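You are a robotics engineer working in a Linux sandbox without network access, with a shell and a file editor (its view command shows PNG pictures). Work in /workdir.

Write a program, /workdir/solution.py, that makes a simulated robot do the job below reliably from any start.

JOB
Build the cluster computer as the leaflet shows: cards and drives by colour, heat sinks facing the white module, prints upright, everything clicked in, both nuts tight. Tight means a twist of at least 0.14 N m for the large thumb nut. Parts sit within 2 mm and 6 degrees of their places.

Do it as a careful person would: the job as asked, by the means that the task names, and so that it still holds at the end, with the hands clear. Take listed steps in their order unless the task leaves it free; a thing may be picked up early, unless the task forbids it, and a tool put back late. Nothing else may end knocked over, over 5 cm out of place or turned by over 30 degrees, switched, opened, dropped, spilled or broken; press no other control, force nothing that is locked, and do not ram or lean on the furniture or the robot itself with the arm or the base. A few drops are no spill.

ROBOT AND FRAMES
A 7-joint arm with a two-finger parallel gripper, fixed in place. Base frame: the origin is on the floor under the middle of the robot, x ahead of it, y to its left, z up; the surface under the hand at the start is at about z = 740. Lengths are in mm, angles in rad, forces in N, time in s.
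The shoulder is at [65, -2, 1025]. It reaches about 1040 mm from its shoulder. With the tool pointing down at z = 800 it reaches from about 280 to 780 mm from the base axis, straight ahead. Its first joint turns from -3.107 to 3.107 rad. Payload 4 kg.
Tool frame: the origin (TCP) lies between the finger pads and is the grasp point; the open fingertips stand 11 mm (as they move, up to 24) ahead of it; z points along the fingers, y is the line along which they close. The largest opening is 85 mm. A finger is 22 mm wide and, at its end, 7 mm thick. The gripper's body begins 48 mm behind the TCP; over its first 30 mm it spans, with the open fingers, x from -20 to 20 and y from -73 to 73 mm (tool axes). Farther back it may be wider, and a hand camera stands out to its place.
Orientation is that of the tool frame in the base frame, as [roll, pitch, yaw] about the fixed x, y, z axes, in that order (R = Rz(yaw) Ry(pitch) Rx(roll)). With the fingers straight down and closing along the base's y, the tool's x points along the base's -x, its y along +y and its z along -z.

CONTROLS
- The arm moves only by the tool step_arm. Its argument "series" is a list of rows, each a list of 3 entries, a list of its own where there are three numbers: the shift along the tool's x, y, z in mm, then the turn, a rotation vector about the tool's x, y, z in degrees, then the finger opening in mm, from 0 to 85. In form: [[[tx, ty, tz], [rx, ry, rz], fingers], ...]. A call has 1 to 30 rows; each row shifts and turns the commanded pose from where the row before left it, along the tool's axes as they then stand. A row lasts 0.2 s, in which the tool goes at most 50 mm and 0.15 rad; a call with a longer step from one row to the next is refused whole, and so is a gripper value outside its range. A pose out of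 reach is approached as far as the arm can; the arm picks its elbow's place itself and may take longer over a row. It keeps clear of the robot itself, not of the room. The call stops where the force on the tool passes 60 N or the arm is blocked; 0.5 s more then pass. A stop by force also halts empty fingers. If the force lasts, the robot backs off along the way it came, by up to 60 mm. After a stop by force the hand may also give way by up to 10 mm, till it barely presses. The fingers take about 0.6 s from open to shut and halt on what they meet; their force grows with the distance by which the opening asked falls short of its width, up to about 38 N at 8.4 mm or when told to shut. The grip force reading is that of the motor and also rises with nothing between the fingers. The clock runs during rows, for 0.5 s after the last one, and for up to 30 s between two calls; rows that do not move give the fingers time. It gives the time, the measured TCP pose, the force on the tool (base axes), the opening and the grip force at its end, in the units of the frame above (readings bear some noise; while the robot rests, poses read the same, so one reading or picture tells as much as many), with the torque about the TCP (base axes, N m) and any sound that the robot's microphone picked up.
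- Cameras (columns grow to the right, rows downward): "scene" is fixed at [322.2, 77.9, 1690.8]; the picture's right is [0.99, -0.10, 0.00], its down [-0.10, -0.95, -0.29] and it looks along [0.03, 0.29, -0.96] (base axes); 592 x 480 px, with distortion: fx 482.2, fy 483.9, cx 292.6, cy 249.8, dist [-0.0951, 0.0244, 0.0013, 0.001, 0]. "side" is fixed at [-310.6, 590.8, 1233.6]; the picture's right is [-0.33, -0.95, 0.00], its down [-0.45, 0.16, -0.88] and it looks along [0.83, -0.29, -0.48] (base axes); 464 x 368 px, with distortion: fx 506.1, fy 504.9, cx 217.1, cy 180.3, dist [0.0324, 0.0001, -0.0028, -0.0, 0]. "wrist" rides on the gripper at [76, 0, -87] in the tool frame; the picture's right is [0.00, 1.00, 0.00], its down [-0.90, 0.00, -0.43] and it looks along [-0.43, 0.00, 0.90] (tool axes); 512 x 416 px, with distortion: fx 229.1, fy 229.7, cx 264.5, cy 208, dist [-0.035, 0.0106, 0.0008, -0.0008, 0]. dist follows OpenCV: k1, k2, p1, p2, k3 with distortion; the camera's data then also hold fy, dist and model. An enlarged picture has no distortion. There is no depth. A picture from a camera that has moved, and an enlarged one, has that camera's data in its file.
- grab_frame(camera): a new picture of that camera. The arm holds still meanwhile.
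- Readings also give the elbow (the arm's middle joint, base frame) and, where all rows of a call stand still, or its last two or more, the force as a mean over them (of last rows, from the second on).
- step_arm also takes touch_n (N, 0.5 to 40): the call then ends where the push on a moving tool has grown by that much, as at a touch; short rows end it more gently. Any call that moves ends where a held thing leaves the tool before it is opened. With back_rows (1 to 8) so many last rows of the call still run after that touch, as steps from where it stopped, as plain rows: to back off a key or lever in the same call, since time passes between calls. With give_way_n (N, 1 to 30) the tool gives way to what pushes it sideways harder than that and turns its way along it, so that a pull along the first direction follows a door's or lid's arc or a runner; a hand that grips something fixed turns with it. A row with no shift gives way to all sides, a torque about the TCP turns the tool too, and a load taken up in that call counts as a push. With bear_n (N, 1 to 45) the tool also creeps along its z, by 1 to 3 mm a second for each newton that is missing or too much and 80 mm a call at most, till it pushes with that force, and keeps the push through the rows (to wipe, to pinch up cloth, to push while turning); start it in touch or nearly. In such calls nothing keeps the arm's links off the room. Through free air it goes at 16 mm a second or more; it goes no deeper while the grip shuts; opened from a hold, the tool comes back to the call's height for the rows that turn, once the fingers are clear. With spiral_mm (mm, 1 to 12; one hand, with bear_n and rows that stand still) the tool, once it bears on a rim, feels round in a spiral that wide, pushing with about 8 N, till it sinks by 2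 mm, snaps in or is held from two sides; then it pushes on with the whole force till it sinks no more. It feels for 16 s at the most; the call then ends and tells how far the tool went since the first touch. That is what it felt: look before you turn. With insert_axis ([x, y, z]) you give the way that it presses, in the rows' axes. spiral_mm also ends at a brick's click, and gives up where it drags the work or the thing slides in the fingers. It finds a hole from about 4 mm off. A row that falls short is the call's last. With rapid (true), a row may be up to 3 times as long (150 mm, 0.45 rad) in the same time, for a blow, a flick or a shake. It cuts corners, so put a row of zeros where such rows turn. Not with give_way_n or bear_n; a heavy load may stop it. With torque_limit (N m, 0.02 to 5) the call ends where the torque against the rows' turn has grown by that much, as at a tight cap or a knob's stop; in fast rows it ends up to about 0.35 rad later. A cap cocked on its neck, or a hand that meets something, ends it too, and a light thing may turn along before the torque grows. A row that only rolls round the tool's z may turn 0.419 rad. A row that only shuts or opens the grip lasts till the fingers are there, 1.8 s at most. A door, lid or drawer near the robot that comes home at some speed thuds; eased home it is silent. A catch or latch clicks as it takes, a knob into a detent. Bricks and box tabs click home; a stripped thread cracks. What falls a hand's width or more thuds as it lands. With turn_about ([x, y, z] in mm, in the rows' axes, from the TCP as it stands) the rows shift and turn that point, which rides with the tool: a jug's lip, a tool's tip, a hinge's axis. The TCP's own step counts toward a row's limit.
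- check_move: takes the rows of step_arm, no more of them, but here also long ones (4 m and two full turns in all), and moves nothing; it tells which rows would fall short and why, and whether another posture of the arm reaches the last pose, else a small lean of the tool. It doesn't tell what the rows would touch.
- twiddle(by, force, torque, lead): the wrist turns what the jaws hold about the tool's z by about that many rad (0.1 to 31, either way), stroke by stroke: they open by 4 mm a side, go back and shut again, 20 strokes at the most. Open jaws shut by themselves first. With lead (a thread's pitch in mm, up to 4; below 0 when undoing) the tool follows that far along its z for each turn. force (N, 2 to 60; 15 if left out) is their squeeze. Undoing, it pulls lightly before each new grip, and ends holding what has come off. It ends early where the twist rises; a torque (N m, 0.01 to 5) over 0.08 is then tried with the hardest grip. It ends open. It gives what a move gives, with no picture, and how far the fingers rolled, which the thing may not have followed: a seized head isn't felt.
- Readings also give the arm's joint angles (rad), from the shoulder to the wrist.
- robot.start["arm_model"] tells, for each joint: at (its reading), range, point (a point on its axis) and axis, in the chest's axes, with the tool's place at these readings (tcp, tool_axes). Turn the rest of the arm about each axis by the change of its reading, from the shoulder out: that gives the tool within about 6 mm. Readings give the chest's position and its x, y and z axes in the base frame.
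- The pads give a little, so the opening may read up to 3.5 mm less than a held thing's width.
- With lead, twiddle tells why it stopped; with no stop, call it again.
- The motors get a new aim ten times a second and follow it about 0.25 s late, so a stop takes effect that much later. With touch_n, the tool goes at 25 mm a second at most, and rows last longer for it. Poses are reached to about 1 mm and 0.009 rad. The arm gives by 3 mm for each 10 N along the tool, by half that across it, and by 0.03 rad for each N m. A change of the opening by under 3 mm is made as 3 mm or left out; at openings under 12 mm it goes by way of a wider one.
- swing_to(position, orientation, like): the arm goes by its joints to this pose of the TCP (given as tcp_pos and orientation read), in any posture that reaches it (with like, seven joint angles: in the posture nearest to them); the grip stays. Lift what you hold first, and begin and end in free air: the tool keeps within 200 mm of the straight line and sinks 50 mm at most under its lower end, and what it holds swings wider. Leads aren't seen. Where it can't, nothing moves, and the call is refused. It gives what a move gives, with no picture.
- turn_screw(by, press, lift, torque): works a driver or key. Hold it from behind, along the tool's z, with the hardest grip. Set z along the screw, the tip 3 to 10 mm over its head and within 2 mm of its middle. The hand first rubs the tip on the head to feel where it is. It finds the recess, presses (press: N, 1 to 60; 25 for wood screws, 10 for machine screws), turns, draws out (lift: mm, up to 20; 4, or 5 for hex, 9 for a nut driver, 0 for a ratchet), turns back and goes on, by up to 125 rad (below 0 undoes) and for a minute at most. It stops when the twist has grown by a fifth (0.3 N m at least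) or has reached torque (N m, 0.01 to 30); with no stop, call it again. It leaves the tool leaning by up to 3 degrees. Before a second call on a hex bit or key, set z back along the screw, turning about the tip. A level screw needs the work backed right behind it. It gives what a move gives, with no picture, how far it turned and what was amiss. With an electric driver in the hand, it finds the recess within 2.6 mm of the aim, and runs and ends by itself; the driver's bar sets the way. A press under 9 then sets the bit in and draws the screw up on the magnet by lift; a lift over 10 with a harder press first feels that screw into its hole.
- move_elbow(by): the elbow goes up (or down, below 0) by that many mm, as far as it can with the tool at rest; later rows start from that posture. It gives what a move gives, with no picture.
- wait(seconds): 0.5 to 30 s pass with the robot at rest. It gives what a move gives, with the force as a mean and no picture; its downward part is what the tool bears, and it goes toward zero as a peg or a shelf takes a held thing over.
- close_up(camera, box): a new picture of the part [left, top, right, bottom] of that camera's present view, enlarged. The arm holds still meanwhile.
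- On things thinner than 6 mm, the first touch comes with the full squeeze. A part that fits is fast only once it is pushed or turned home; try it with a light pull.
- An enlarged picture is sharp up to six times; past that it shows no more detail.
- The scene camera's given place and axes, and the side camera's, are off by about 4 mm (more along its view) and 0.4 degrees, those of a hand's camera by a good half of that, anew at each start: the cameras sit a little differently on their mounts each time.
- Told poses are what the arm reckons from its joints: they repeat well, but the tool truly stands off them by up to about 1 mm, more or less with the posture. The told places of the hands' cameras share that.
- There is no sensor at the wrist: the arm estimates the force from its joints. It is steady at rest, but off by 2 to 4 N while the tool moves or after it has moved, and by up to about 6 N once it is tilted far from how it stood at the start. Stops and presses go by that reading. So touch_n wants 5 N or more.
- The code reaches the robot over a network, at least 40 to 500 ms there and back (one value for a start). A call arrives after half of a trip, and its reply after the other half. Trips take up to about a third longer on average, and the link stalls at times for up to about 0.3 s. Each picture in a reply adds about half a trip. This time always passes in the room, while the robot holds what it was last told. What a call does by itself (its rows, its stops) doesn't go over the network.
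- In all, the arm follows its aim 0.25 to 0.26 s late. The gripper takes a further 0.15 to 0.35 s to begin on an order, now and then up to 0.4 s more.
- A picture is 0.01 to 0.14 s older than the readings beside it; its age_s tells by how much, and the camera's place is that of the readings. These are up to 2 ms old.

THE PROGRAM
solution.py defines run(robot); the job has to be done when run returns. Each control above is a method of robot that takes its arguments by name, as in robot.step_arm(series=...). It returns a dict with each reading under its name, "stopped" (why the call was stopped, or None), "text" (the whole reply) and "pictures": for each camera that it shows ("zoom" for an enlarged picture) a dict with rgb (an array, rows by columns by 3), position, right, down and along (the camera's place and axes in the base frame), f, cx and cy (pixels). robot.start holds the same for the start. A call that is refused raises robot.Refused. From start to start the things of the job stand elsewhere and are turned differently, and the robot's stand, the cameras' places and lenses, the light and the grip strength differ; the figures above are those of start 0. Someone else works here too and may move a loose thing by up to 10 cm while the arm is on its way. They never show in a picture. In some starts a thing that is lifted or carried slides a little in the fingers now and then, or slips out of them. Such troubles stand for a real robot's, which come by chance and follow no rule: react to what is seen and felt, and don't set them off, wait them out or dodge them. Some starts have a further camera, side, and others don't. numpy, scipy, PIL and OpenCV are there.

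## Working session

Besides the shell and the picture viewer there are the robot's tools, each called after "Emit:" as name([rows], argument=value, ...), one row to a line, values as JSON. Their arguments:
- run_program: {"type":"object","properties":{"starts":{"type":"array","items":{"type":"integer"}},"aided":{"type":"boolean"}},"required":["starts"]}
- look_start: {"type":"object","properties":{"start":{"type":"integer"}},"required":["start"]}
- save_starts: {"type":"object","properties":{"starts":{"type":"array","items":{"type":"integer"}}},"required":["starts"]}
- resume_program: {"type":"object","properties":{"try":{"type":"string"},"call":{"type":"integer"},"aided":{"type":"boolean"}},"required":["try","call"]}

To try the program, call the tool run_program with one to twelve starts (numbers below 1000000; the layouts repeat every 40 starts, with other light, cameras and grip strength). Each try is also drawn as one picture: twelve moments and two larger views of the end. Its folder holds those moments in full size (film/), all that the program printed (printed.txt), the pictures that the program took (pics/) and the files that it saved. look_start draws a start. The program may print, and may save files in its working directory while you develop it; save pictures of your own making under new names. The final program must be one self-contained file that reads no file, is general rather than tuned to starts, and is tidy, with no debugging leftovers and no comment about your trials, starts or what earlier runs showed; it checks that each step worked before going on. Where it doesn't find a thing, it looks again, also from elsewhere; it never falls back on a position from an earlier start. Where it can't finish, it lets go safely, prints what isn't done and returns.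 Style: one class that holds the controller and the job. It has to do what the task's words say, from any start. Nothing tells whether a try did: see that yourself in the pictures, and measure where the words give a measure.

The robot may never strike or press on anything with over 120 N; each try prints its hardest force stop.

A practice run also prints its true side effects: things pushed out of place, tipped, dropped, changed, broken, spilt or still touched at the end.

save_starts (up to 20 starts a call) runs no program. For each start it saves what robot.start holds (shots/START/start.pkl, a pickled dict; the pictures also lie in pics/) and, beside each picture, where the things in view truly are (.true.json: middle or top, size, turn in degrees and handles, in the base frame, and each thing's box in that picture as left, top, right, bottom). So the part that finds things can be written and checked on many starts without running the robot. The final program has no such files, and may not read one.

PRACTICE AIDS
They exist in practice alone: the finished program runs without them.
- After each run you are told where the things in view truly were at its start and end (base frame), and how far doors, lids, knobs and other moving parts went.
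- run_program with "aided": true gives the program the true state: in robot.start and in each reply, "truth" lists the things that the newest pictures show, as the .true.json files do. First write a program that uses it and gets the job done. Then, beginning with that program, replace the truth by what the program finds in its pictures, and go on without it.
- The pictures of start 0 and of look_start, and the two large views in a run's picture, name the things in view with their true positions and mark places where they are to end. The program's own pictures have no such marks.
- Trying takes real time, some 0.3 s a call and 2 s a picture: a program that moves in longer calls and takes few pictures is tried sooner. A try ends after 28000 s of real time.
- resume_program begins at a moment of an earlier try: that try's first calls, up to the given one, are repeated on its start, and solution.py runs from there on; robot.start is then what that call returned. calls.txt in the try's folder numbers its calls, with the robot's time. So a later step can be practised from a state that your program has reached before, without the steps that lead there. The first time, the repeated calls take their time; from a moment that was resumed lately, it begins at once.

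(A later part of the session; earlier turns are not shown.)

```bash
cd /workdir; cat src/a_geom.py src/b_parts.py
```

```text
"""Builds the cluster computer of the leaflet, guided by the wrist camera."""
from functools import lru_cache
from itertools import product
from types import SimpleNamespace

import cv2
import numpy as np
from numpy.linalg import inv
from scipy.ndimage import gaussian_filter
from scipy.spatial.transform import Rotation

X, Y, Z = np.eye(3)
SIGNS = np.array(list(product((-1, 1), repeat=3)))


# ---------------------------------------------------------------- poses (4 x 4 matrices, mm)

def pose(at=(0, 0, 0), turn=(0, 0, 0)):
    """A pose from a place and a rotation vector or matrix."""
    out = np.eye(4)
    turn = np.asarray(turn, float)
    out[:3, :3] = turn if turn.ndim == 2 else cv2.Rodrigues(turn)[0]
    out[:3, 3] = at
    return out


def apply(frame, points):
    return np.asarray(points, float) @ frame[:3, :3].T + frame[:3, 3]


def offset(frame, other):
    """Shift and rotation vector that lead from one pose to another, in the axes of the first."""
    step = inv(frame) @ other
    return np.r_[step[:3, 3], Rotation.from_matrix(step[:3, :3]).as_rotvec()]


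def moved(frame, step):
    return frame @ pose(step[:3], step[3:])


def raised(frame, height):
    return pose(height * Z) @ frame


def backed(tool, distance):
    """A tool pose drawn back, as steeply upward as the plane of the pads allows."""
    return pose(distance * unit(Z - tool[2, 1] * tool[:3, 1])) @ tool


def heading(frame):
    return np.arctan2(frame[1, 0], frame[0, 0])


def wrap(angle):
    return (angle + np.pi) % (2 * np.pi) - np.pi


def pointing_down(at, yaw, pitch=0.0):
    """A tool pose with the fingers down and the camera's side toward yaw."""
    return pose(at, yaw * Z) @ pose(turn=np.pi * X) @ pose(turn=pitch * Y)


def norm(vectors):
    return np.linalg.norm(vectors, axis=-1)


def unit(vectors):
    return vectors / np.maximum(norm(vectors), 1e-9)[..., None]


# ---------------------------------------------------------------- shapes
# An edge is an array of samples: place, the normals of its two faces, rounding, and its weight
# where it is an outline and where it is a crease.

def edge(places, first, second, rounding=0.0, outline=1.0, crease=1.0):
    out = np.empty((len(places), 12))
    out[:, :3], out[:, 3:6], out[:, 6:9] = places, first, second
    out[:, 9:] = rounding, outline, crease
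    return out


def line(start, end, first, second, rounding=0.0, outline=1.0, crease=1.0, spacing=2.0):
    start, end = np.asarray(start, float), np.asarray(end, float)
    length = norm(end - start)
    margin = min(0.8 + rounding, 0.35 * length) / length
    shares = np.linspace(margin, 1 - margin, int(np.clip(length / spacing, 2, 30)))
    return edge(start + shares[:, None] * (end - start), first, second, rounding, outline, crease)


def ring(centre, radius, face=Z, wall=1.0, rounding=0.0, crease=1.0):
    """A circle on a level face; wall is 1 round a peg and -1 in a hole."""
    angles = np.linspace(0, 2 * np.pi, int(np.clip(6 * radius, 12, 40)), endpoint=False)
    out = np.c_[np.cos(angles), np.sin(angles), 0 * angles]
    return edge(centre + radius * out, face, wall * out, rounding, 1.0, crease)


def window(centre, width, depth, weight=1.0):
    """The rim of a rectangular opening or print in a top face."""
    centre, a, b = np.asarray(centre, float), width / 2 * X, depth / 2 * Y
    return np.vstack([line(centre + s * out - along, centre + s * out + along, Z, -s * unit(out), 0, weight, weight)
                      for out, along in ((a, b), (b, a)) for s in (-1, 1)])


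def block(x, y, width, depth, bottom, top, colour=None, rounding=0.0, crease=1.0, foot=1.0, outline=1.0):
    """A box; foot weighs the edges of its underside."""
    centre, half = np.array([x, y, (bottom + top) / 2]), np.array([width, depth, top - bottom]) / 2
    edges = []
    for i, j, k in ((0, 1, 2), (0, 2, 1), (1, 2, 0)):
        for first in (-np.eye(3)[i], np.eye(3)[i]):
            for second in (-np.eye(3)[j], np.eye(3)[j]):
                middle, along = centre + (first + second) * half, np.eye(3)[k] * half
                edges.append(line(middle - along, middle + along, first, second, rounding,
                                  foot if second[2] < 0 else outline, crease))
    return SimpleNamespace(centre=centre, half=half, round=False, colour=colour, edges=np.vstack(edges),
                           rounding=rounding, corners=centre + SIGNS * half)


def peg(x, y, diameter, bottom, top, colour=None, crease=1.0, foot=1.0, outline=1.0, rounding=0.0):
    """An upright cylinder."""
    radius = diameter / 2
    rims = [ring(np.array([x, y, top]), radius, Z, 1.0, rounding, crease),
            ring(np.array([x, y, bottom]), radius, -Z, 1.0, rounding, crease)]
    rims[0][:, 10], rims[1][:, 10] = outline, foot
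    sides = []
    for first in (-X, X):
        for second in (-Y, Y):
            corner = np.array([x, y, 0]) + radius * (first + second)
            side = line(corner + bottom * Z, corner + top * Z, first, second, 0, outline, 0)
            side[:, 9] = radius
            sides.append(side)
    return SimpleNamespace(centre=np.array([x, y, (bottom + top) / 2]), round=True, colour=colour,
                           half=np.array([radius, radius, (top - bottom) / 2]), edges=np.vstack(rims + sides),
                           rounding=rounding, corners=np.vstack(rims)[:, :3])


def shape(solids, marks=()):
    """A rigid thing: its solids, and the further edges on their faces."""
    corners = np.vstack([solid.corners for solid in solids])
    middle = (corners.min(0) + corners.max(0)) / 2
    return SimpleNamespace(solids=solids, marks=list(marks), corners=corners, middle=middle,
                           radius=norm(corners - middle).max(),
                           edges=np.vstack([solid.edges for solid in solids] + list(marks)),
                           skin=np.vstack([corners] + [skin(solid) for solid in solids]))


def joined(things):
    """Placed shapes as one; they may be turned only by half turns about the upright."""
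    def carried(edges, at):
        return np.c_[apply(at, edges[:, :3]), edges[:, 3:6] @ at[:3, :3].T, edges[:, 6:9] @ at[:3, :3].T, edges[:, 9:]]

    solids = [SimpleNamespace(**{**vars(solid), 'centre': apply(at, solid.centre), 'corners': apply(at, solid.corners),
                                 'edges': carried(solid.edges, at)}) for thing, at in things for solid in thing.solids]
    return shape(solids, [carried(mark, at) for thing, at in things for mark in thing.marks])


def bounds(thing, at, margin):
    """The corners of a box round a placed shape."""
    return apply(at, thing.middle + SIGNS * (np.ptp(thing.corners, axis=0) / 2 + margin))


def skin(solid):
    """Points along a solid's edges."""
    points = solid.edges[:, :3].copy()
    if solid.round:
        points[:, :2] = solid.centre[:2] + solid.half[0] * unit(points[:, :2] - solid.centre[:2])
    return points[::2]


def hidden(points, eye, solids, own=False):
    """Which points lie behind solids as seen from the eye; own solids spare the points on their surface."""
    ray = eye - points
    ray = np.where(abs(ray) < 1e-6, 1e-6, ray)
    out = np.zeros(len(points), bool)
    for solid in solids:
        start = points - solid.centre
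        half = np.maximum(solid.half + (-0.3 - 0.45 * solid.rounding if own else 0.3), 0.05)
        low, high = (-half - start) / ray, (half - start) / ray
        enter, leave = np.minimum(low, high).max(1).clip(0), np.maximum(low, high).min(1)
        hit = enter < np.minimum(leave, 1)
        if solid.round:
            nearest = np.clip(-(start * ray)[:, :2].sum(1) / (ray[:, :2] ** 2).sum(1), enter, leave)
            hit &= norm((start + nearest[:, None] * ray)[:, :2]) < half[0]
        out |= hit
    return out


def distance(points, solids):
    """How far the nearest of the points is from the solids; below zero inside one."""
    least = np.inf
    for solid in solids:
        out = abs(points - solid.centre)
        if solid.round:
            out = np.c_[norm(out[:, :2]), out[:, 2]] - solid.half[1:]
        else:
            out = out - solid.half
        least = min(least, (norm(out.clip(0)) + out.max(1).clip(None, 0)).min(initial=np.inf))
    return least


def clearance(thing, at, others, enough=15.0):
    """The room between a shape and other placed shapes, up to what is enough."""
    least = enough
    for other, frame in others:
        for (one, two, step) in ((other, thing, inv(at) @ frame), (thing, other, inv(frame) @ at)):
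            if distance(apply(step, one.middle)[None], two.solids) > one.radius + least:
                break
            points = apply(step, one.skin)
            near = (points > two.corners.min(0) - least) & (points < two.corners.max(0) + least)
            least = min(least, distance(points[near.all(1)], two.solids))
    return least


# ---------------------------------------------------------------- the robot

SHOULDER = np.array([60.0, 0.0, 1025.0])
UPPER_ARM, FOREARM, HAND = 420.7, 314.5, 309.5
REACH = 726.0
CAMERA_MOUNT = np.array([76.0, 0.0, -87.0])


def finger_reach(gap):
    """How far the fingertips stand ahead of the TCP at an opening."""
    return np.sqrt(57.5 ** 2 - (gap / 2 - 5.6) ** 2) - 33.3


@lru_cache(None)
def hand_shape(gap, whole=True):
    """The gripper in the tool frame, with or without the wrist and its cameras."""
    tip = finger_reach(gap)
    solids = [block(0, 0, 74, 76, -100, -65)]
    for side in (-1, 1):
        solids += [block(0, side * (gap / 2 + 3.75), 22, 7.5, tip - 38, tip - 3),
                   block(0, side * (gap / 2 + 3.75), 17, 7.5, tip - 3, tip),
                   block(0, side * (gap / 2 + 7), 14, 14, tip - 38, tip - 9),
                   block(0, side * (gap / 2 + 12), 28, 22, tip - 60, tip - 38),
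                   block(0, side * (gap / 4 + 41), 22, gap / 2 + 22, -96, tip - 56)]
        for share in (0.2, 0.5, 0.8):
            y, z = 13 + share * (gap / 2 - 5.6), -84 + share * (tip + 33)
            solids.append(block(0, side * y, 39, 9 + gap / 10, z - 11, z + 13))
    if whole:
        solids += [block(66, 0, 48, 28, -102, -73), block(-47, 0, 20, 40, -112, -74),
                   block(48, 0, 60, 92, -170, -122), peg(0, 0, 84, -HAND, -78)]
    return shape(solids)


def bearing(point):
    """The direction in which a point lies from the shoulder."""
    return np.arctan2(point[1] - SHOULDER[1], point[0] - SHOULDER[0])


def posture(tool):
    """A tool pose as the wrist's bearing and radius, the TCP's height, the lean and the twist of the hand."""
    wrist = apply(tool, -HAND * Z)
    turned = pose(turn=-bearing(wrist) * Z) @ tool
    tip = unit(np.cross(-Z, turned[:3, 2])) * lean(tool)
    return np.array([bearing(wrist), norm((wrist - SHOULDER)[:2]), tool[2, 3], tip[0], tip[1],
                     heading(pose(turn=-tip) @ turned)])


def from_posture(values):
    direction, radius, height, tip_x, tip_y, twist = values
    tool = pose(turn=direction * Z) @ pose(turn=(tip_x, tip_y, 0)) @ pointing_down((0, 0, 0), twist)
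    tool[:3, 3] = apply(pose(SHOULDER, direction * Z), radius * X) + HAND * tool[:3, 2]
    tool[2, 3] = height
    return tool


def lean(tool):
    return np.arccos(np.clip(-tool[2, 2], -1, 1))


def in_reach(tool, twist=2.8):
    """Whether the arm, with its elbow up, can take this pose."""
    wrist = apply(tool, -HAND * Z) - SHOULDER
    span = norm(wrist)
    if not 250 < span < REACH or norm(wrist[:2]) < 200 or abs(posture(tool)[5]) > twist:
        return False
    bend = np.arccos((FOREARM ** 2 + span ** 2 - UPPER_ARM ** 2) / (2 * FOREARM * span))
    slope = np.arcsin(wrist[2] / span) - bend
    forearm = np.r_[np.cos(slope) * unit(wrist[:2]), np.sin(slope)]
    return forearm @ tool[:3, 2] > np.cos(1.95)


def drawn_in(tool):
    """The pose, brought toward the shoulder as far as the arm's length demands."""
    values = posture(tool)
    rise = apply(tool, -HAND * Z)[2] - SHOULDER[2]
    values[1] = min(values[1], np.sqrt((REACH - 2) ** 2 - rise ** 2))
    return from_posture(values)


def leaned(tool, about, spare=2.0):
    """The pose, tipped outward about a point as far as the arm's length demands."""
    axis = unit(np.cross(about - SHOULDER, Z))
    for angle in np.radians(np.arange(0, 50)):
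        tipped = pose(about, angle * axis) @ pose(-about) @ tool
        if norm(apply(tipped, -HAND * Z) - SHOULDER) < REACH - spare:
            break
    return tipped


def path(start, goal, stride, twist=0.0):
    """Poses that lead from one tool pose to another, swinging round the shoulder and within the wrist's turn.

    twist tells roughly how the wrist is wound at the start.
    """
    first, last = posture(start), posture(goal)
    first[5] = twist + wrap(first[5] - twist)
    swing = abs(last - first)
    count = max(1, int(np.ceil(max(norm(goal[:3, 3] - start[:3, 3]) / stride,
                                   (abs((last - first)[[0, 5]].sum()) + norm(swing[3:5])) / 0.14))))
    while True:
        poses = [from_posture(first + share * (last - first)) for share in np.linspace(0, 1, count + 1)]
        steps = np.array([offset(a, b) for a, b in zip(poses, poses[1:])])
        if norm(steps[:, :3]).max() < 49 and norm(steps[:, 3:]).max() < 0.148:
            return poses[1:]
        count += 1


# ---------------------------------------------------------------- fitting shapes to pictures

def project(view, points):
    local = apply(inv(view.camera), points)
    return view.centre + view.f * local[..., :2] / np.maximum(local[..., 2:], 1.0)


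def sample(image, pixels):
    """The image's values at an array of pixels, n by m by 2."""
    pixels = pixels.astype(np.float32)
    return cv2.remap(image, pixels[..., 0], pixels[..., 1], cv2.INTER_LINEAR, borderMode=cv2.BORDER_REPLICATE)


def in_sight(points, at, view, others):
    """The numbers of those points, given in a frame, that the picture shows past other placed shapes."""
    pixel = project(view, apply(at, points))
    keep = np.flatnonzero(((pixel > 4) & (pixel < np.array(view.image.shape[1::-1]) - 5)).all(1))
    for other, frame in list(others) + view.cover:
        there, eye = apply(inv(frame) @ at, points[keep]), apply(inv(frame), view.camera[:3, 3])
        near = np.flatnonzero(norm(np.cross(other.middle - eye, unit(there - eye))) < other.radius + 1)
        if len(near):
            keep = np.delete(keep, near[hidden(there[near], eye, other.solids)])
    return keep


def edges_in_view(thing, at, view, others=()):
    """The visible samples of a shape's edges: places and directions in its frame, weights, and their numbers."""
    eye = apply(inv(at), view.camera[:3, 3])
    place, first, second = thing.edges[:, :3], thing.edges[:, 3:6], thing.edges[:, 6:9]
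    rounding, outline, crease = thing.edges[:, 9:].T
    axis = place - rounding[:, None] * (first + second)
    ray = unit(eye - axis)
    a, b = (ray * first).sum(1), (ray * second).sum(1)
    both = (a > 0) & (b > 0)
    out = np.where(both[:, None], first + second, abs(b)[:, None] * first + abs(a)[:, None] * second)
    place = axis + rounding[:, None] * unit(out)
    weight = np.where(both, crease, outline) * (np.maximum(a, b) > 0.04)
    keep = np.flatnonzero(weight > 0)
    keep = keep[in_sight(place[keep], at, view, others)]
    keep = keep[~hidden(place[keep], eye, thing.solids, own=True)]
    return place[keep], np.cross(first[keep], second[keep]), weight[keep], keep


def edge_search(thing, at, view, others, reach):
    """For each visible edge sample, the steps of colour found across it within reach (mm)."""
    place, along, weight, number = edges_in_view(thing, at, view, others)
    if len(place) < 4:
        return None
    points = apply(at, place)
    pixel = project(view, points)
    run = unit(project(view, apply(at, place + 0.1 * along)) - pixel)
    across = np.c_[-run[:, 1], run[:, 0]]
    scale = view.f / apply(inv(view.camera), points)[:, 2]
    span = int(min(reach * np.median(scale), 60)) + 4
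    steps = np.arange(-span, span + 1.0)
    grid = pixel[:, None] + steps[None, :, None] * across[:, None]
    profile = sum(sample(view.image, grid + shift * run[:, None]) for shift in (-1.5, 0, 1.5)) / 3
    slope = norm(profile[:, 2:] - profile[:, :-2])
    left, middle, right = slope[:, :-2], slope[:, 1:-1], slope[:, 2:]
    peak = (middle > left) & (middle >= right)
    where = steps[2:-2] + 0.5 * (left - right) / np.minimum(left - 2 * middle + right, -1e-9)
    contrast = middle / (profile[:, 2:-2].mean(2) + 25)
    strength = peak * np.clip((contrast - 0.015) / 0.08, 0, 1) * np.sqrt(middle / slope.max(1, keepdims=True).clip(1e-6))
    return SimpleNamespace(view=view, place=place, pixel=pixel, across=across, scale=scale, weight=weight,
                           where=where * peak, strength=strength, number=number)


def edge_errors(found, at, width):
    """Each sample's distance (mm) to the step that it most likely belongs to, and the trust in that."""
    shift = ((project(found.view, apply(at, found.place)) - found.pixel) * found.across).sum(1)
    error = (found.where - shift[:, None]) / found.scale[:, None]
    width = np.maximum(width, 0.8 / found.scale)[:, None]
    likely = found.strength * np.exp(-0.5 * (error / width) ** 2)
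    total = likely.sum(1)
    return (likely * error).sum(1) / (total + 1e-9), found.weight * total / (total + 0.15)


def edge_slopes(found, at, frame):
    """How each sample moves across its edge (mm) with a small shift and turn in the axes of a frame."""
    local = apply(inv(found.view.camera) @ at, found.place)
    push = np.c_[found.across, -(found.across * local[:, :2]).sum(1) / local[:, 2]]
    push = push @ (inv(found.view.camera) @ frame)[:3, :3]
    return np.c_[push, np.cross(apply(inv(frame) @ at, found.place), push)]


def fit(thing, at, views, others, spread, frame=None, widths=(2.0, 1.0, 0.5, 0.3)):
    """Brings a shape's edges onto those of the pictures, and tells what share of them is seen there.

    spread is how far the pose may be off: shifts and turns in the axes of frame, or of the shape itself.
    """
    frame = at if frame is None else frame
    rest, step, stiffness = inv(frame) @ at, np.zeros(6), np.diag(np.asarray(spread, float) ** -2)
    for width in widths:
        searches = [edge_search(thing, at, view, others, 3 * width) for view in views]
        searches = [found for found in searches if found]
        for _ in range(4):
            normal, pull, seen, expected = stiffness.copy(), -stiffness @ step, 0.0, 0.0
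            for found in searches:
                error, trust = edge_errors(found, at, width)
                slopes = edge_slopes(found, at, frame @ pose(step[:3]))
                weighted = slopes.T * trust * 0.05 / width / widths[-1]
                normal += weighted @ slopes
                pull += weighted @ error
                seen, expected = seen + trust.sum(), expected + found.weight.sum()
            step += np.linalg.solve(normal, pull)
            at = moved(frame, step) @ rest
    return SimpleNamespace(at=at, step=step, support=seen / (expected + 5), seen=seen)


# ---------------------------------------------------------------- the kit
# The chassis frame lies on the table midway between the two rods, with y toward the fan's pocket.
# A part's frame lies in the middle of its underside, with the axes that it has once it is built in.

SLOTS = {'red': -39, 'yellow': -13, 'green': 13, 'blue': 39}
LEAFLET_WIDTH = 420.0
FIN_PITCH = 3.75
STANDOFFS = ((-74, -23), (-74, 23), (74, -23), (58, 23))


def chassis_shape():
    solids = [block(0, 10, 204, 120, 4, 10, 'navy', rounding=0.8, crease=0.5, foot=0.3),
              block(0, 56, 57, 26.6, 10, 21, 'black', crease=0.3)]
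    for side in (-1, 1):
        solids += [peg(side * 90, 0, 4.5, 10, 86, crease=0), peg(side * 90, 0, 5, 86, 98, None, 0, 0, rounding=1.2)]
        solids += [peg(side * 26, y, 3.8, 10, 23, crease=0, rounding=1) for y in (-36, 36)]
    for x, y in STANDOFFS:
        solids += [peg(x, y, 6.6, 10, 16), peg(x, y, 2.7, 16, 22, crease=0, rounding=1.2)]
    return shape(solids, [window((35.9, -45.5, 10), 48.6, 3.3), window((0, 56, 21), 53, 23, 0.5)])


def backplane_shape():
    solids = [block(0, 0, 160, 56, 0, 1.6, 'board', crease=0.3, foot=0.5)]
    marks = [ring(np.array([x, y, 1.6]), 1.6, Z, -1) for x, y in STANDOFFS]
    for colour, x in SLOTS.items():
        solids.append(block(x, 0, 9, 46, 1.6, 13, colour, crease=0.5))
        marks.append(window((x, 0, 13), 4, 42.5, 0.5))
    for colour, x in (('orange', -66), ('white', 66)):
        solids.append(block(x, 0, 19, 31, 1.6, 8, colour, crease=0.5))
        marks.append(window((x, 0, 8), 16, 28, 0.5))
    return shape(solids, marks)


def module_shape(colour):
    return shape([block(0, 0, 22, 34, 6, 28, colour, rounding=0.8, crease=0.6),
                  block(0, 0, 14, 26, 0, 6, crease=0, foot=0.3, outline=0.3)])


def guide_shape():
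    marks = []
    for x in SLOTS.values():
        marks.append(line((x - 3.2, 1.5, 41), (x + 3.2, 1.5, 41), Z, Y))
        for side in (-1, 1):
            marks += [line((x + side * 3.2, 6, 41), (x + side * 3.2, 1.5, 41), Z, -side * X),
                      line((x + side * 1.3, 6, 0), (x + side * 1.3, 6, 38), Y, -side * X, 0, 0.5, 0.5, spacing=4)]
    return shape([block(0, 0, 108, 12, 0, 41, 'white', crease=0.7, foot=0.5)], marks)


def fan_shape():
    body = block(0, 0, 50, 20, 0, 50, 'black', crease=0.1, foot=0.6)
    along_y = (body.edges[:, 4] == 0) & (body.edges[:, 7] == 0)
    body.edges[along_y, 9], body.edges[along_y, 11], body.rounding = 4.0, 0.0, 4.0
    return shape([body])


def card_shape(colour):
    return shape([block(0, 0, 12, 44, 60, 76, colour, rounding=1.5, crease=0.3),
                  block(0, 0, 1.6, 64, 9.5, 60, 'black', crease=0),
                  block(0, 0, 1.6, 40, 0, 9.5, crease=0),
                  block(5.4, 0, 9.2, 34, 17, 47, crease=0.3, foot=0.3, outline=0.3)],
                 [window((0, 0, 76), 4.5, 10)])


def pillar_shape():
    return shape([peg(0, 0, 12, 0, 74, 'grey', foot=0.4)], [ring(72.8 * Z, 2.8, Z, -1), ring(1.2 * Z, 2.8, -Z, -1)])


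def plate_shape():
    marks = [window((x, 0, 4), 15, 47) for x in SLOTS.values()]
    marks += [ring(np.array([x, 0, 4]), 2.75, Z, -1) for x in (-90, 90)]
    return shape([block(0, 0, 202, 58, 0, 4, 'black', crease=0.2)], marks)


def nut_shape():
    return shape([peg(0, 0, 20, 1.7, 11.9, 'gold', rounding=0.8)], [ring(np.array([0, 0, 11.9]), 2.87, Z, -1)])


def drive_shape(colour):
    return shape([block(0, 0, 8, 17, 7, 31, colour, rounding=1.5, crease=0.1),
                  block(0, 0, 8, 17, 31, 35, rounding=1.5, crease=0.3),
                  block(0, 0, 3.5, 9, 0, 7, crease=0, foot=0.3, outline=0.3)])


def leaflet_shape(depth, margin=0.0):
    """A leaflet with its foot along x and its print toward z, and so much of the room behind it."""
    return shape([block(0, 148.5, LEAFLET_WIDTH + 2 * margin, 297 + margin, -depth, margin, 'white', crease=0, foot=0)])


def holds(width, tips, slides=(0,), shifts=(0,), pitches=(0, 10, 20, 30, 45, 60), rolls=(), yaw=0.0, cost=0.0):
    """Ways to take a part across a width, with the fingertips at the height tips.

    slides move the hand along its pads, and shifts along the line on which they close.
    tool is the hand's pose in the part's frame once it holds. grip is its pose as it closes: it may be rolled
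    aside, and the part then tips into line with the fingers.
    """
    def both_ways(values):
        return sorted({*values, *(-value for value in values)})

    ways = []
    for side, (slide, shift, pitch, roll) in product((0, np.pi),
                                                     product(*map(both_ways, (slides, shifts, pitches, (0, *rolls))))):
        tool = (pose(turn=(yaw + side) * Z) @ pointing_down((slide, shift, tips), 0, np.radians(pitch))
                @ pose(-finger_reach(width) * Z))
        ways.append(SimpleNamespace(tool=tool, grip=tool @ pose(15 * Z, np.radians(roll) * X) @ pose(-15 * Z),
                                    width=width, gap=width + (10 if width > 10 else 8) + abs(roll) / 2,
                                    cost=cost + abs(pitch) / 30 + np.hypot(slide, shift) / 40 + bool(roll) + abs(roll) / 10))
    return ways


def model(name, body, key, stand=0.0, turns=1, shade=None, vivid=0.6):
    """What there is to know for finding a thing.

    key is the patch of colour that it is searched by, stand its height over the table where it is laid
    out, and turns the number of ways round in which it is the same. shade lists points that look darker
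    than those half a turn away, and vivid is the share of its colours that shows even from afar. at is its
    pose where that is known, and hint a place where it may be.
    """
    return SimpleNamespace(name=name, kind=name.split()[-1], shape=body, key=key, stand=stand, turns=turns,
                           shade=shade, vivid=vivid, at=None, hint=None, decoys=[])


def kit():
    """The parts in the leaflet's order.

    entry is the height over its seat where a part meets the first rim, and snug the height down to which a
    light push takes it once it has found its way in. snap is the push (N) that clicks it home from there.
    """
    parts = []

    def add(part, seat, entry, snug, ways, snap=0, turned=False):
        vars(part).update(seat=pose(seat, np.pi * turned * Z), entry=entry, snug=snug, holds=ways, snap=snap,
                          seated=False, done=False)
        parts.append(part)

    body = backplane_shape()
    by_sockets = [way for pitch in (0, 10, 20, 30)
                  for way in holds(9, 3.5 + pitch / 8, shifts=(13, 39), pitches=(pitch,), yaw=np.pi / 2)
                  + holds(46, 3.5 + pitch / 8, (0, 26), pitches=(pitch,), cost=0.6)]
    add(model('backplane', body, body.solids[2], 11), (0, 0, 15.5), 7, 4, by_sockets, 32)
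    text = np.array([(x, -9.5 + step * (-1) ** row, 28) for row, x in enumerate((-7.5, -6.5, -5.5, -4.5, 4.5, 5.5, 6.5, 7.5))
                     for step in np.arange(-4.5, 4.6, 0.75)])
    for colour, x in (('white', 67), ('orange', -67)):
        add(model(f'{colour} module', module_shape(colour), block(0, 0, 22, 34, 27, 28, colour), shade=text),
            (x, 0, 17.7), 6, 7.5, holds(34, 12, rolls=(8, 16)) + holds(22, 12, yaw=np.pi / 2, cost=1.0), 21)
    notches = np.array([(x + step, 4, 41) for x in SLOTS.values() for step in (-2, -1, 0, 1, 2)])
    for y in (36, -36):
        add(model('guide', guide_shape(), block(0, 0, 108, 12, 35, 41, 'white'), shade=notches),
            (0, y, 9.4), 13, 1.8, holds(12, 24, (0, 18, 36), rolls=(8, 16, 25, 35)), turned=y > 0)
    add(model('fan', fan_shape(), block(0, 0, 48, 20, 44, 50, 'black'), turns=2), (0, 56, 9), 30, 1.8,
        holds(50, 28, rolls=(6, 12), yaw=np.pi / 2) + holds(20, 42, rolls=(8, 16), cost=3.0))
    plain_side = np.array([(x, y, 47.5) for x in (-7, -8, -9) for y in range(-14, 15, 4)])
    for colour, x in SLOTS.items():
        body = card_shape(colour)
        add(model(f'{colour} card', body, body.solids[0], 4, shade=plain_side, vivid=0.5), (x, 0, 20.5), 21, 9,
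            holds(44, 61.5, rolls=(3,)), 21)
    for x in (-90, 90):
        add(model('pillar', pillar_shape(), peg(0, 0, 5.6, 73, 74, 'black'), 8, 12), (x, 0, 9.2), 89, 1.8, holds(12, 54))
    body = plate_shape()
    add(model('plate', body, body.solids[0], 12, 2), (0, 0, 83.3), 15, 4,
        holds(58, -5, (0, 26, 60), pitches=(0, 10, 20)) + holds(58, 0.7, (0, 26, 60), pitches=(0,), cost=2.0))
    for x in (-90, 90):
        body = nut_shape()
        add(model('nut', body, body.solids[0], turns=12), (x, 0, 87.3), 11, 7.5,
            holds(20, 2.5, pitches=(0,)) + holds(20, 5.5, pitches=(10, 20, 30), cost=1.0))
    for colour, x in SLOTS.items():
        add(model(f'{colour} drive', drive_shape(colour), block(0, 0, 8, 17, 34, 35, 'silver'), 5, 2, vivid=0.35),
            (x, 0, 89), 8, 8, holds(17, 20, rolls=(3,)), 17)
    return parts
```

```bash
cd /workdir; cat src/c_find.py
```

```text
# ---------------------------------------------------------------- finding things by their colours
# A tone is the logarithm of the brightness and of the ratios of red and of blue to green, less that of the mat.

GREY = np.array([0.05, -0.025])
HUES = {'red': (-5, 14, 0.4), 'orange': (-46, 12, 0.42), 'yellow': (-80, 12, 0.35), 'gold': (-72, 14, 0.25),
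        'green': (-141, 15, 0.3), 'board': (-135, 25, 0.13), 'blue': (141, 20, 0.3), 'navy': (131, 30, 0.1)}


def ramp(values, low, high):
    return np.clip((values - low) / (high - low), 0, 1)


def tones(image):
    logs = np.log(image + 8.0)
    return np.stack([logs.mean(-1), logs[..., 0] - logs[..., 1], logs[..., 2] - logs[..., 1]], -1)


def mat_tone(views):
    """The tone of the bluish grey that most of the pictures' area shows."""
    values = np.vstack([tones(view.image[::6, ::6]).reshape(-1, 3) for view in views])
    values = values[(norm(values[:, 1:] - (-0.06, 0.04)) < 0.2) & (values[:, 0] > 4.3)]
    if len(values) < 100:
        return np.array([5.0, -0.06, 0.04])
    trials = values[::len(values) // 100]
    counts = np.array([(norm((values - trial) / (5, 1, 1)) < 0.025).sum() for trial in trials])
    return trials[np.argmax(counts * np.exp(2 * trials[:, 0] + 8 * (trials[:, 2] - trials[:, 1])))]


def likeness(tone, colour):
    """How well tones suit the name of a colour, from 0 to 1."""
    light, tint = tone[..., 0], tone[..., 1:] - GREY
    strength = np.hypot(tint[..., 0], tint[..., 1])
    if colour in HUES:
        hue, span, least = HUES[colour]
        off = np.degrees(abs(wrap(np.arctan2(tint[..., 1], tint[..., 0]) - np.radians(hue))))
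        match = ramp(off, span + 10, span) * ramp(strength, 0.7 * least, 1.3 * least)
        return match * ramp(light, -0.1, -0.22) * ramp(strength, 0.45, 0.3) if colour == 'navy' else match
    plain = ramp(strength, 0.2, 0.13)
    if colour == 'white':
        return plain * ramp(tone[..., 1] - tone[..., 2], 0.055, 0.105) * ramp(light, -0.9, -0.6)
    if colour == 'silver':
        return plain * ramp(light, -0.4, 0.0)
    if colour == 'black':
        return plain * ramp(light, -0.35, -0.6)
    if colour == 'mat':
        return ramp(np.hypot(tone[..., 1], tone[..., 2]), 0.07, 0.04) * ramp(light, -0.8, -0.55)
    return plain * ramp(light, -1.1, -0.7)


def colour_map(view, colour):
    """A picture's likeness to a colour; for 'open', where it shows the room and not the hand."""
    if colour not in view.maps:
        if colour == 'open':
            view.maps[colour] = np.ones(view.image.shape[:2], np.float32)
            for body, at in view.cover:
                for solid in body.solids:
                    points = apply(at, np.vstack([solid.corners, skin(solid)]))
                    points = points[apply(inv(view.camera), points)[:, 2] > 5]
                    if len(points):
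                        cv2.fillConvexPoly(view.maps[colour], cv2.convexHull(project(view, points).astype(np.int32)), 0)
            view.maps[colour] = cv2.erode(view.maps[colour], np.ones((5, 5)))
        elif colour == 'gleam':
            light, width = tones(view.image)[..., 0], int(16 * view.f / (view.camera[2, 3] - 740)) | 1
            ridges = cv2.morphologyEx(light, cv2.MORPH_TOPHAT, cv2.getStructuringElement(cv2.MORPH_ELLIPSE, (width, width)))
            view.maps[colour] = (ramp(ridges, 0.04, 0.2) * colour_map(view, 'grey')).astype(np.float32)
        else:
            view.maps[colour] = likeness(tones(view.image) - view.mat, colour).astype(np.float32)
    return view.maps[colour]


def from_above(views, colour, corner, cell, count, heights):
    """A map of where a colour fills all of the given heights, as a mean over the pictures, and their number."""
    total, seen = np.zeros((2, count, count), np.float32)
    for view in views:
        lens = np.array([[view.f, 0, view.centre[0]], [0, view.f, view.centre[1]], [0, 0, 1]]) @ inv(view.camera)[:3]
        warps = [lens @ np.array([[cell, 0, corner[0]], [0, cell, corner[1]], [0, 0, z], [0, 0, 1]]) for z in heights]
        shown, filled = (np.min([cv2.warpPerspective(colour_map(view, name), warp, (count, count),
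                                                     flags=cv2.INTER_LINEAR | cv2.WARP_INVERSE_MAP)
                                 for warp in warps], 0) for name in ('open', colour))
        total += shown * filled
        seen += shown
    return total / (seen + 0.5), seen


def sightings(key, rest, views, centre, radius, most):
    """The likeliest poses of a thing that rests on the table in a given way, and how its patch of colour stands out."""
    half, middle = abs(rest[:3, :3]) @ key.half, apply(rest, key.centre)
    cell = max(1.0, half[:2].min() / 4)
    corner, count = centre[:2] - radius, int(2 * radius / cell)
    heights = centre[2] + middle[2] + (np.array([-0.8, 0.8]) * half[2] if half[2] > 2 else np.zeros(1))
    filled, _ = from_above(views, key.colour, corner, cell, count, heights)
    margin = max(3.0, half[:2].min() / 2)
    steps = cell * np.arange(-int((norm(half[:2]) + 2 * margin) / cell), int((norm(half[:2]) + 2 * margin) / cell) + 1)
    grid = np.stack(np.meshgrid(steps, steps), -1)
    disc = key.round and abs(rest[2, 2]) > 0.9
    yaws = np.linspace(0, np.pi, 1 if disc else int(np.clip(8 * half[:2].max() / half[:2].min(), 18, 36)), False)
    best, best_yaw = np.zeros((2, count, count), np.float32)
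    for yaw in yaws:
        outside = norm(grid) - half[0] if disc else (abs(grid @ pose(turn=yaw * Z)[:2, :2]) - half[:2]).max(-1)
        inner, outer = outside < -0.3, (outside > 0.7) & (outside < 0.7 + margin)
        score = cv2.filter2D(filled, -1, inner / inner.sum() - outer / outer.sum())
        best_yaw[score > best], best = yaw, np.maximum(best, score)
    peaks = np.argwhere((best > 0.12) & (best == cv2.dilate(best, np.ones((9, 9)))))
    peaks = peaks[norm(cell * peaks - radius) < radius]
    peaks = sorted(peaks, key=lambda peak: -best[tuple(peak)])[:most]
    return [(pose(np.r_[corner + cell * peak[::-1], centre[2]], float(best_yaw[tuple(peak)]) * Z)
             @ pose(-middle * (1, 1, 0)) @ rest, best[tuple(peak)]) for peak in peaks]


def face_points(solid):
    """Points spread over a solid's faces, and the normals there."""
    shares = np.array([(a, b) for a in (-0.75, -0.25, 0.25, 0.75) for b in (-0.75, -0.25, 0.25, 0.75)])
    normals = np.repeat(np.vstack([np.eye(3), -np.eye(3)]), len(shares), 0)
    points = np.vstack([np.insert(shares, k, side, 1) for side in (1, -1) for k in range(3)])
    if solid.round:
        points[:, :2] = unit(points[:, :2]) * np.where(normals[:, 2:] == 0, 1, 0.7)
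        normals[:, :2] = points[:, :2] * (normals[:, 2:] == 0)
    return solid.centre + points * solid.half, normals


def colour_match(thing, at, views, others=()):
    """How well the pictures show a shape's colours where they should, from 0 to 1."""
    matches = []
    for solid in thing.solids:
        if solid.colour:
            points, normals = face_points(solid)
            total = weight = 0.0
            for view in views:
                eye = apply(inv(at), view.camera[:3, 3])
                facing = (unit(eye - points) * normals).sum(1)
                keep = np.flatnonzero(facing > 0.15)
                keep = keep[in_sight(points[keep], at, view, others)]
                keep = keep[~hidden(points[keep], eye, thing.solids, own=True)]
                if len(keep):
                    pixels = project(view, apply(at, points[keep]))[None]
                    total += sample(colour_map(view, solid.colour), pixels)[0] @ facing[keep] ** 2
                    weight += facing[keep] @ facing[keep]
            if weight > 0.1:
                matches.append(total / weight)
    return (np.mean(matches) + np.min(matches)) / 2 if matches else 0.0


def back_to_front(part, at, views, others):
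    """Whether the shade of a part, or the lettering of a module, shows half a turn from where it should."""
    if part.shade is None:
        return False
    levels = []
    for points in (part.shade, part.shade * (-1, -1, 1)):
        values = []
        for view in views:
            keep = in_sight(points, at, view, others)
            keep = keep[~hidden(points[keep], apply(inv(at), view.camera[:3, 3]), part.shape.solids, own=True)]
            if len(keep):
                values += list(tones(sample(view.image, project(view, apply(at, points[keep]))[None]))[0, :, 0])
        if len(values) < len(points) / 2:
            return False
        levels.append(-abs(np.diff(values)).mean() if part.kind == 'module' else np.mean(values))
    return levels[0] > levels[1]


def fins_misplaced(at, view):
    """Whether a card shows the stripes of its heat sink where its plain side should be, or the other way round."""
    side = np.sign(apply(inv(at), view.camera[:3, 3])[0])
    heights = np.arange(31, 46, 0.3)
    points = np.array([[(10 * side, y, z) for y in range(-12, 13)] for z in heights])
    levels = tones(sample(view.image, project(view, apply(at, points))))[..., 0].mean(1)
    levels -= np.polyval(np.polyfit(heights, levels, 2), heights)
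    ripple = abs(np.mean(levels * np.exp(2j * np.pi * heights / FIN_PITCH)))
    return (ripple > 0.02) != (side > 0)


def best_views(thing, at, views, most=3):
    """Those pictures that show most of a shape, in most detail."""
    points = thing.skin[::4]
    worth = [len(in_sight(points, at, view, ())) ** 2 * view.f / norm(view.camera[:3, 3] - at[:3, 3]) for view in views]
    return [views[k] for k in np.argsort(worth)[::-1][:most] if worth[k] > 0.2 * max(worth) and worth[k] > 0]


def settle(part, at, views, others, spread, tilt=None):
    """Fits a loose thing to pictures, and rates the result by its edges and its colours."""
    best = best_views(part.shape, at, views)
    tilt = tilt or (0.1 if part.kind == 'backplane' else 0.004 if at[2, 2] > 0.9999 else 0.02)
    frame = pose(apply(at, part.shape.middle))
    spin = 1e-4 if part.turns > 2 and abs(at[2, 2]) > 0.99 else spread / max(part.shape.radius, 20)
    found = fit(part.shape, at, best, others, (spread, spread, 0.6 + 30 * tilt, tilt, tilt, spin), frame,
                (spread, spread / 2, 0.6, 0.3))
    if back_to_front(part, found.at, views, others):
        found = fit(part.shape, found.at @ pose(turn=np.pi * Z), best, others,
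                    (1, 1, 0.6 + 30 * tilt, tilt, tilt, spin), frame, (0.6, 0.3))
    found.match = colour_match(part.shape, found.at, views, others)
    found.score = found.support * min(1.0, found.match / part.vivid)
    return found


def taken(part, at, others):
    """Whether a part at this pose would be where another thing is, or where it has been mistaken before."""
    spot = apply(at, part.key.centre)
    return (any(distance(apply(inv(frame), spot)[None], other.solids) < 2 for other, frame in others)
            or any(norm(spot - decoy) < 8 for decoy in part.decoys))


def search(part, rests, views, centre, radius, others):
    """The places of a thing round a point on the table that are worth a thought, the best rated first."""
    guesses = []
    for rest in rests:
        for at, contrast in sightings(part.key, rest, views, centre, radius, 40):
            if not taken(part, at, others):
                spot = apply(at, part.key.centre)
                shown = [view for view in views if len(in_sight(part.shape.corners, at, view, ()))]
                for turn in (0, np.pi) if part.kind in ('chassis', 'backplane', 'card') else (0,):
                    guess = pose(spot, turn * Z) @ pose(-spot) @ at
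                    guesses.append((contrast * colour_match(part.shape, guess, shown), guess, shown))
    places = [settle(part, guess @ pose(turn=slope * Y), shown, others, max(3.0, part.shape.radius / 25))
              for promise, guess, shown in sorted(guesses, key=lambda entry: -entry[0])[:10] if promise > 0.04
              for slope in ((0, -0.15, 0.15, -0.3, 0.3) if part.kind == 'backplane' else (0,))]
    return sorted(places, key=lambda found: -found.score)


def tumbles(thing, views, centre, radius):
    """Poses of any attitude and height at which a shape fills the space where the pictures agree on its colours.

    Many random poses are each improved by random steps; they come back with the best first.
    """
    random, cell, levels, count = np.random.default_rng(0), 2.0, 64, int(radius)
    corner, body = centre - (radius, radius, 0), thing.solids[0]
    colours = sorted({solid.colour for solid in thing.solids} - {None})
    space = np.array([[from_above(views, colour.replace('grey', 'gleam'), corner, cell, count, [centre[2] + cell * level])[0]
                       for level in range(levels)] for colour in colours]).transpose(0, 3, 2, 1) ** 2
    probes = []
    for solid in thing.solids:
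        points, normals = face_points(solid)
        if solid.colour:
            share = 1.0 if solid is body else 0.4 / (len(colours) - 1)
            probes.append((points[::2] - normals[::2] * np.minimum(0.5 * solid.half, 3), solid.colour, share))
        if solid is body:
            probes.append((points + 3 * normals, solid.colour, -0.7))
    points = np.vstack([points for points, _, _ in probes]) - body.centre
    layers = np.concatenate([[colours.index(colour)] * len(points) for points, colour, _ in probes])
    weights = np.concatenate([[share / len(points)] * len(points) for points, _, share in probes])

    def rating(places, turns):
        matrices = turns.as_matrix()
        cells = np.rint((points @ matrices.transpose(0, 2, 1) + (places - corner)[:, None]) / cell).astype(int)
        lowest = (matrices[:, 2] @ (thing.corners - body.centre).T).min(1) + places[:, 2] - centre[2]
        cells = np.moveaxis(cells.clip(0, np.array(space.shape[1:]) - 1), -1, 0)
        return space[(layers, *cells)] @ weights + lowest.clip(None, 0) / 30

    filled = space[colours.index(body.colour)]
    chance = (filled ** 3 / (gaussian_filter(filled ** 3, body.half.max() / cell) + 0.002) + 1e-9).ravel().astype(float)
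    places = corner + cell * np.c_[np.unravel_index(random.choice(chance.size, 1500, p=chance / chance.sum()), filled.shape)]
    turns = Rotation.from_quat(random.normal(size=(len(places), 4)))
    ratings = rating(places, turns)
    for size in np.geomspace(1, 0.08, 90):
        shifted = places + random.normal(0, size * (3 + body.half.max() / 6), places.shape)
        turned = turns * Rotation.from_rotvec(random.normal(0, size * 0.45, places.shape) * (random.random(places.shape) < 0.6))
        trial = rating(shifted, turned)
        better = trial > ratings
        places[better], turns[better], ratings[better] = shifted[better], turned[better], trial[better]
    return [pose(places[k], turns[k].as_matrix()) @ pose(-body.centre) for k in np.argsort(-ratings) if ratings[k] > 0.03]


def search_fallen(part, views, centre, radius, others):
    """Like search, for a part that may lie or lean in any way."""
    middle, guesses = part.shape.solids[0].centre, []
    for at in tumbles(part.shape, views, centre, radius):
        near = [guess for guess in guesses if norm(apply(guess, middle) - apply(at, middle)) < 25]
        if len(guesses) < 60 and len(near) < 20 and not taken(part, at, others):
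            if all(norm(apply(guess, part.shape.corners) - apply(at, part.shape.corners)).max() > 7 for guess in near):
                guesses.append(at)
    places = sorted((settle(part, at, views, others, 4.0, 0.15) for at in guesses), key=lambda found: -found.score)
    places += [settle(part, found.at @ pose(middle, np.pi * axis) @ pose(-middle), views, others, 2.5, 0.1)
               for found in places[:5] for axis in (X, Y, Z, 0 * Z)]
    return sorted((found for found in places if not taken(part, found.at, others)), key=lambda found: -found.score)


def leaflet(views, centre):
    """The most evident leaflet behind a point, searched as a sloping sheet of white; None if there is none."""
    cell, count, slope = 6.0, 260, np.radians(60)
    corner, heights = centre[:2] - cell * count / 2, (0, 8, 30, 70, 130)
    maps = []
    for height in heights:
        (white, seen), (mat, _) = (from_above(views, colour, corner, cell, count, [centre[2] + height])
                                   for colour in ('white', 'mat'))
        maps.append(white - 0.3 * seen.clip(0, 1) - 2 * mat if height else -2 * white)
    steps = cell * np.arange(-36, 37)
    grid = np.stack(np.meshgrid(steps, steps), -1)
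    best, foot = 0.0, None
    for yaw in bearing(centre) - np.pi / 2 + np.arange(-0.8, 0.8, 0.04):
        along, back = np.moveaxis(grid @ pose(turn=yaw * Z)[:2, :2], -1, 0)
        score = 0.0
        for height, evidence in zip(heights, maps):
            row = ramp(abs(back - (height / np.tan(slope) if height else -12)), 8, 0) * (abs(along) < LEAFLET_WIDTH / 2)
            score += cv2.filter2D(evidence, -1, row / row.sum())
        if score.max() > best:
            peak = np.unravel_index(score.argmax(), score.shape)
            best, foot = score.max(), pose(np.r_[corner + cell * np.array(peak[::-1]), centre[2]], yaw * Z)
    if foot is None:
        return None
    found = fit(leaflet_shape(3), foot @ pose(turn=slope * X), views, (), (10, 10, 2, 0.01, 1e-3, 0.04), foot,
                (10, 5, 2.5, 1.2))
    return found.at if best * found.support > 0.22 else None
```

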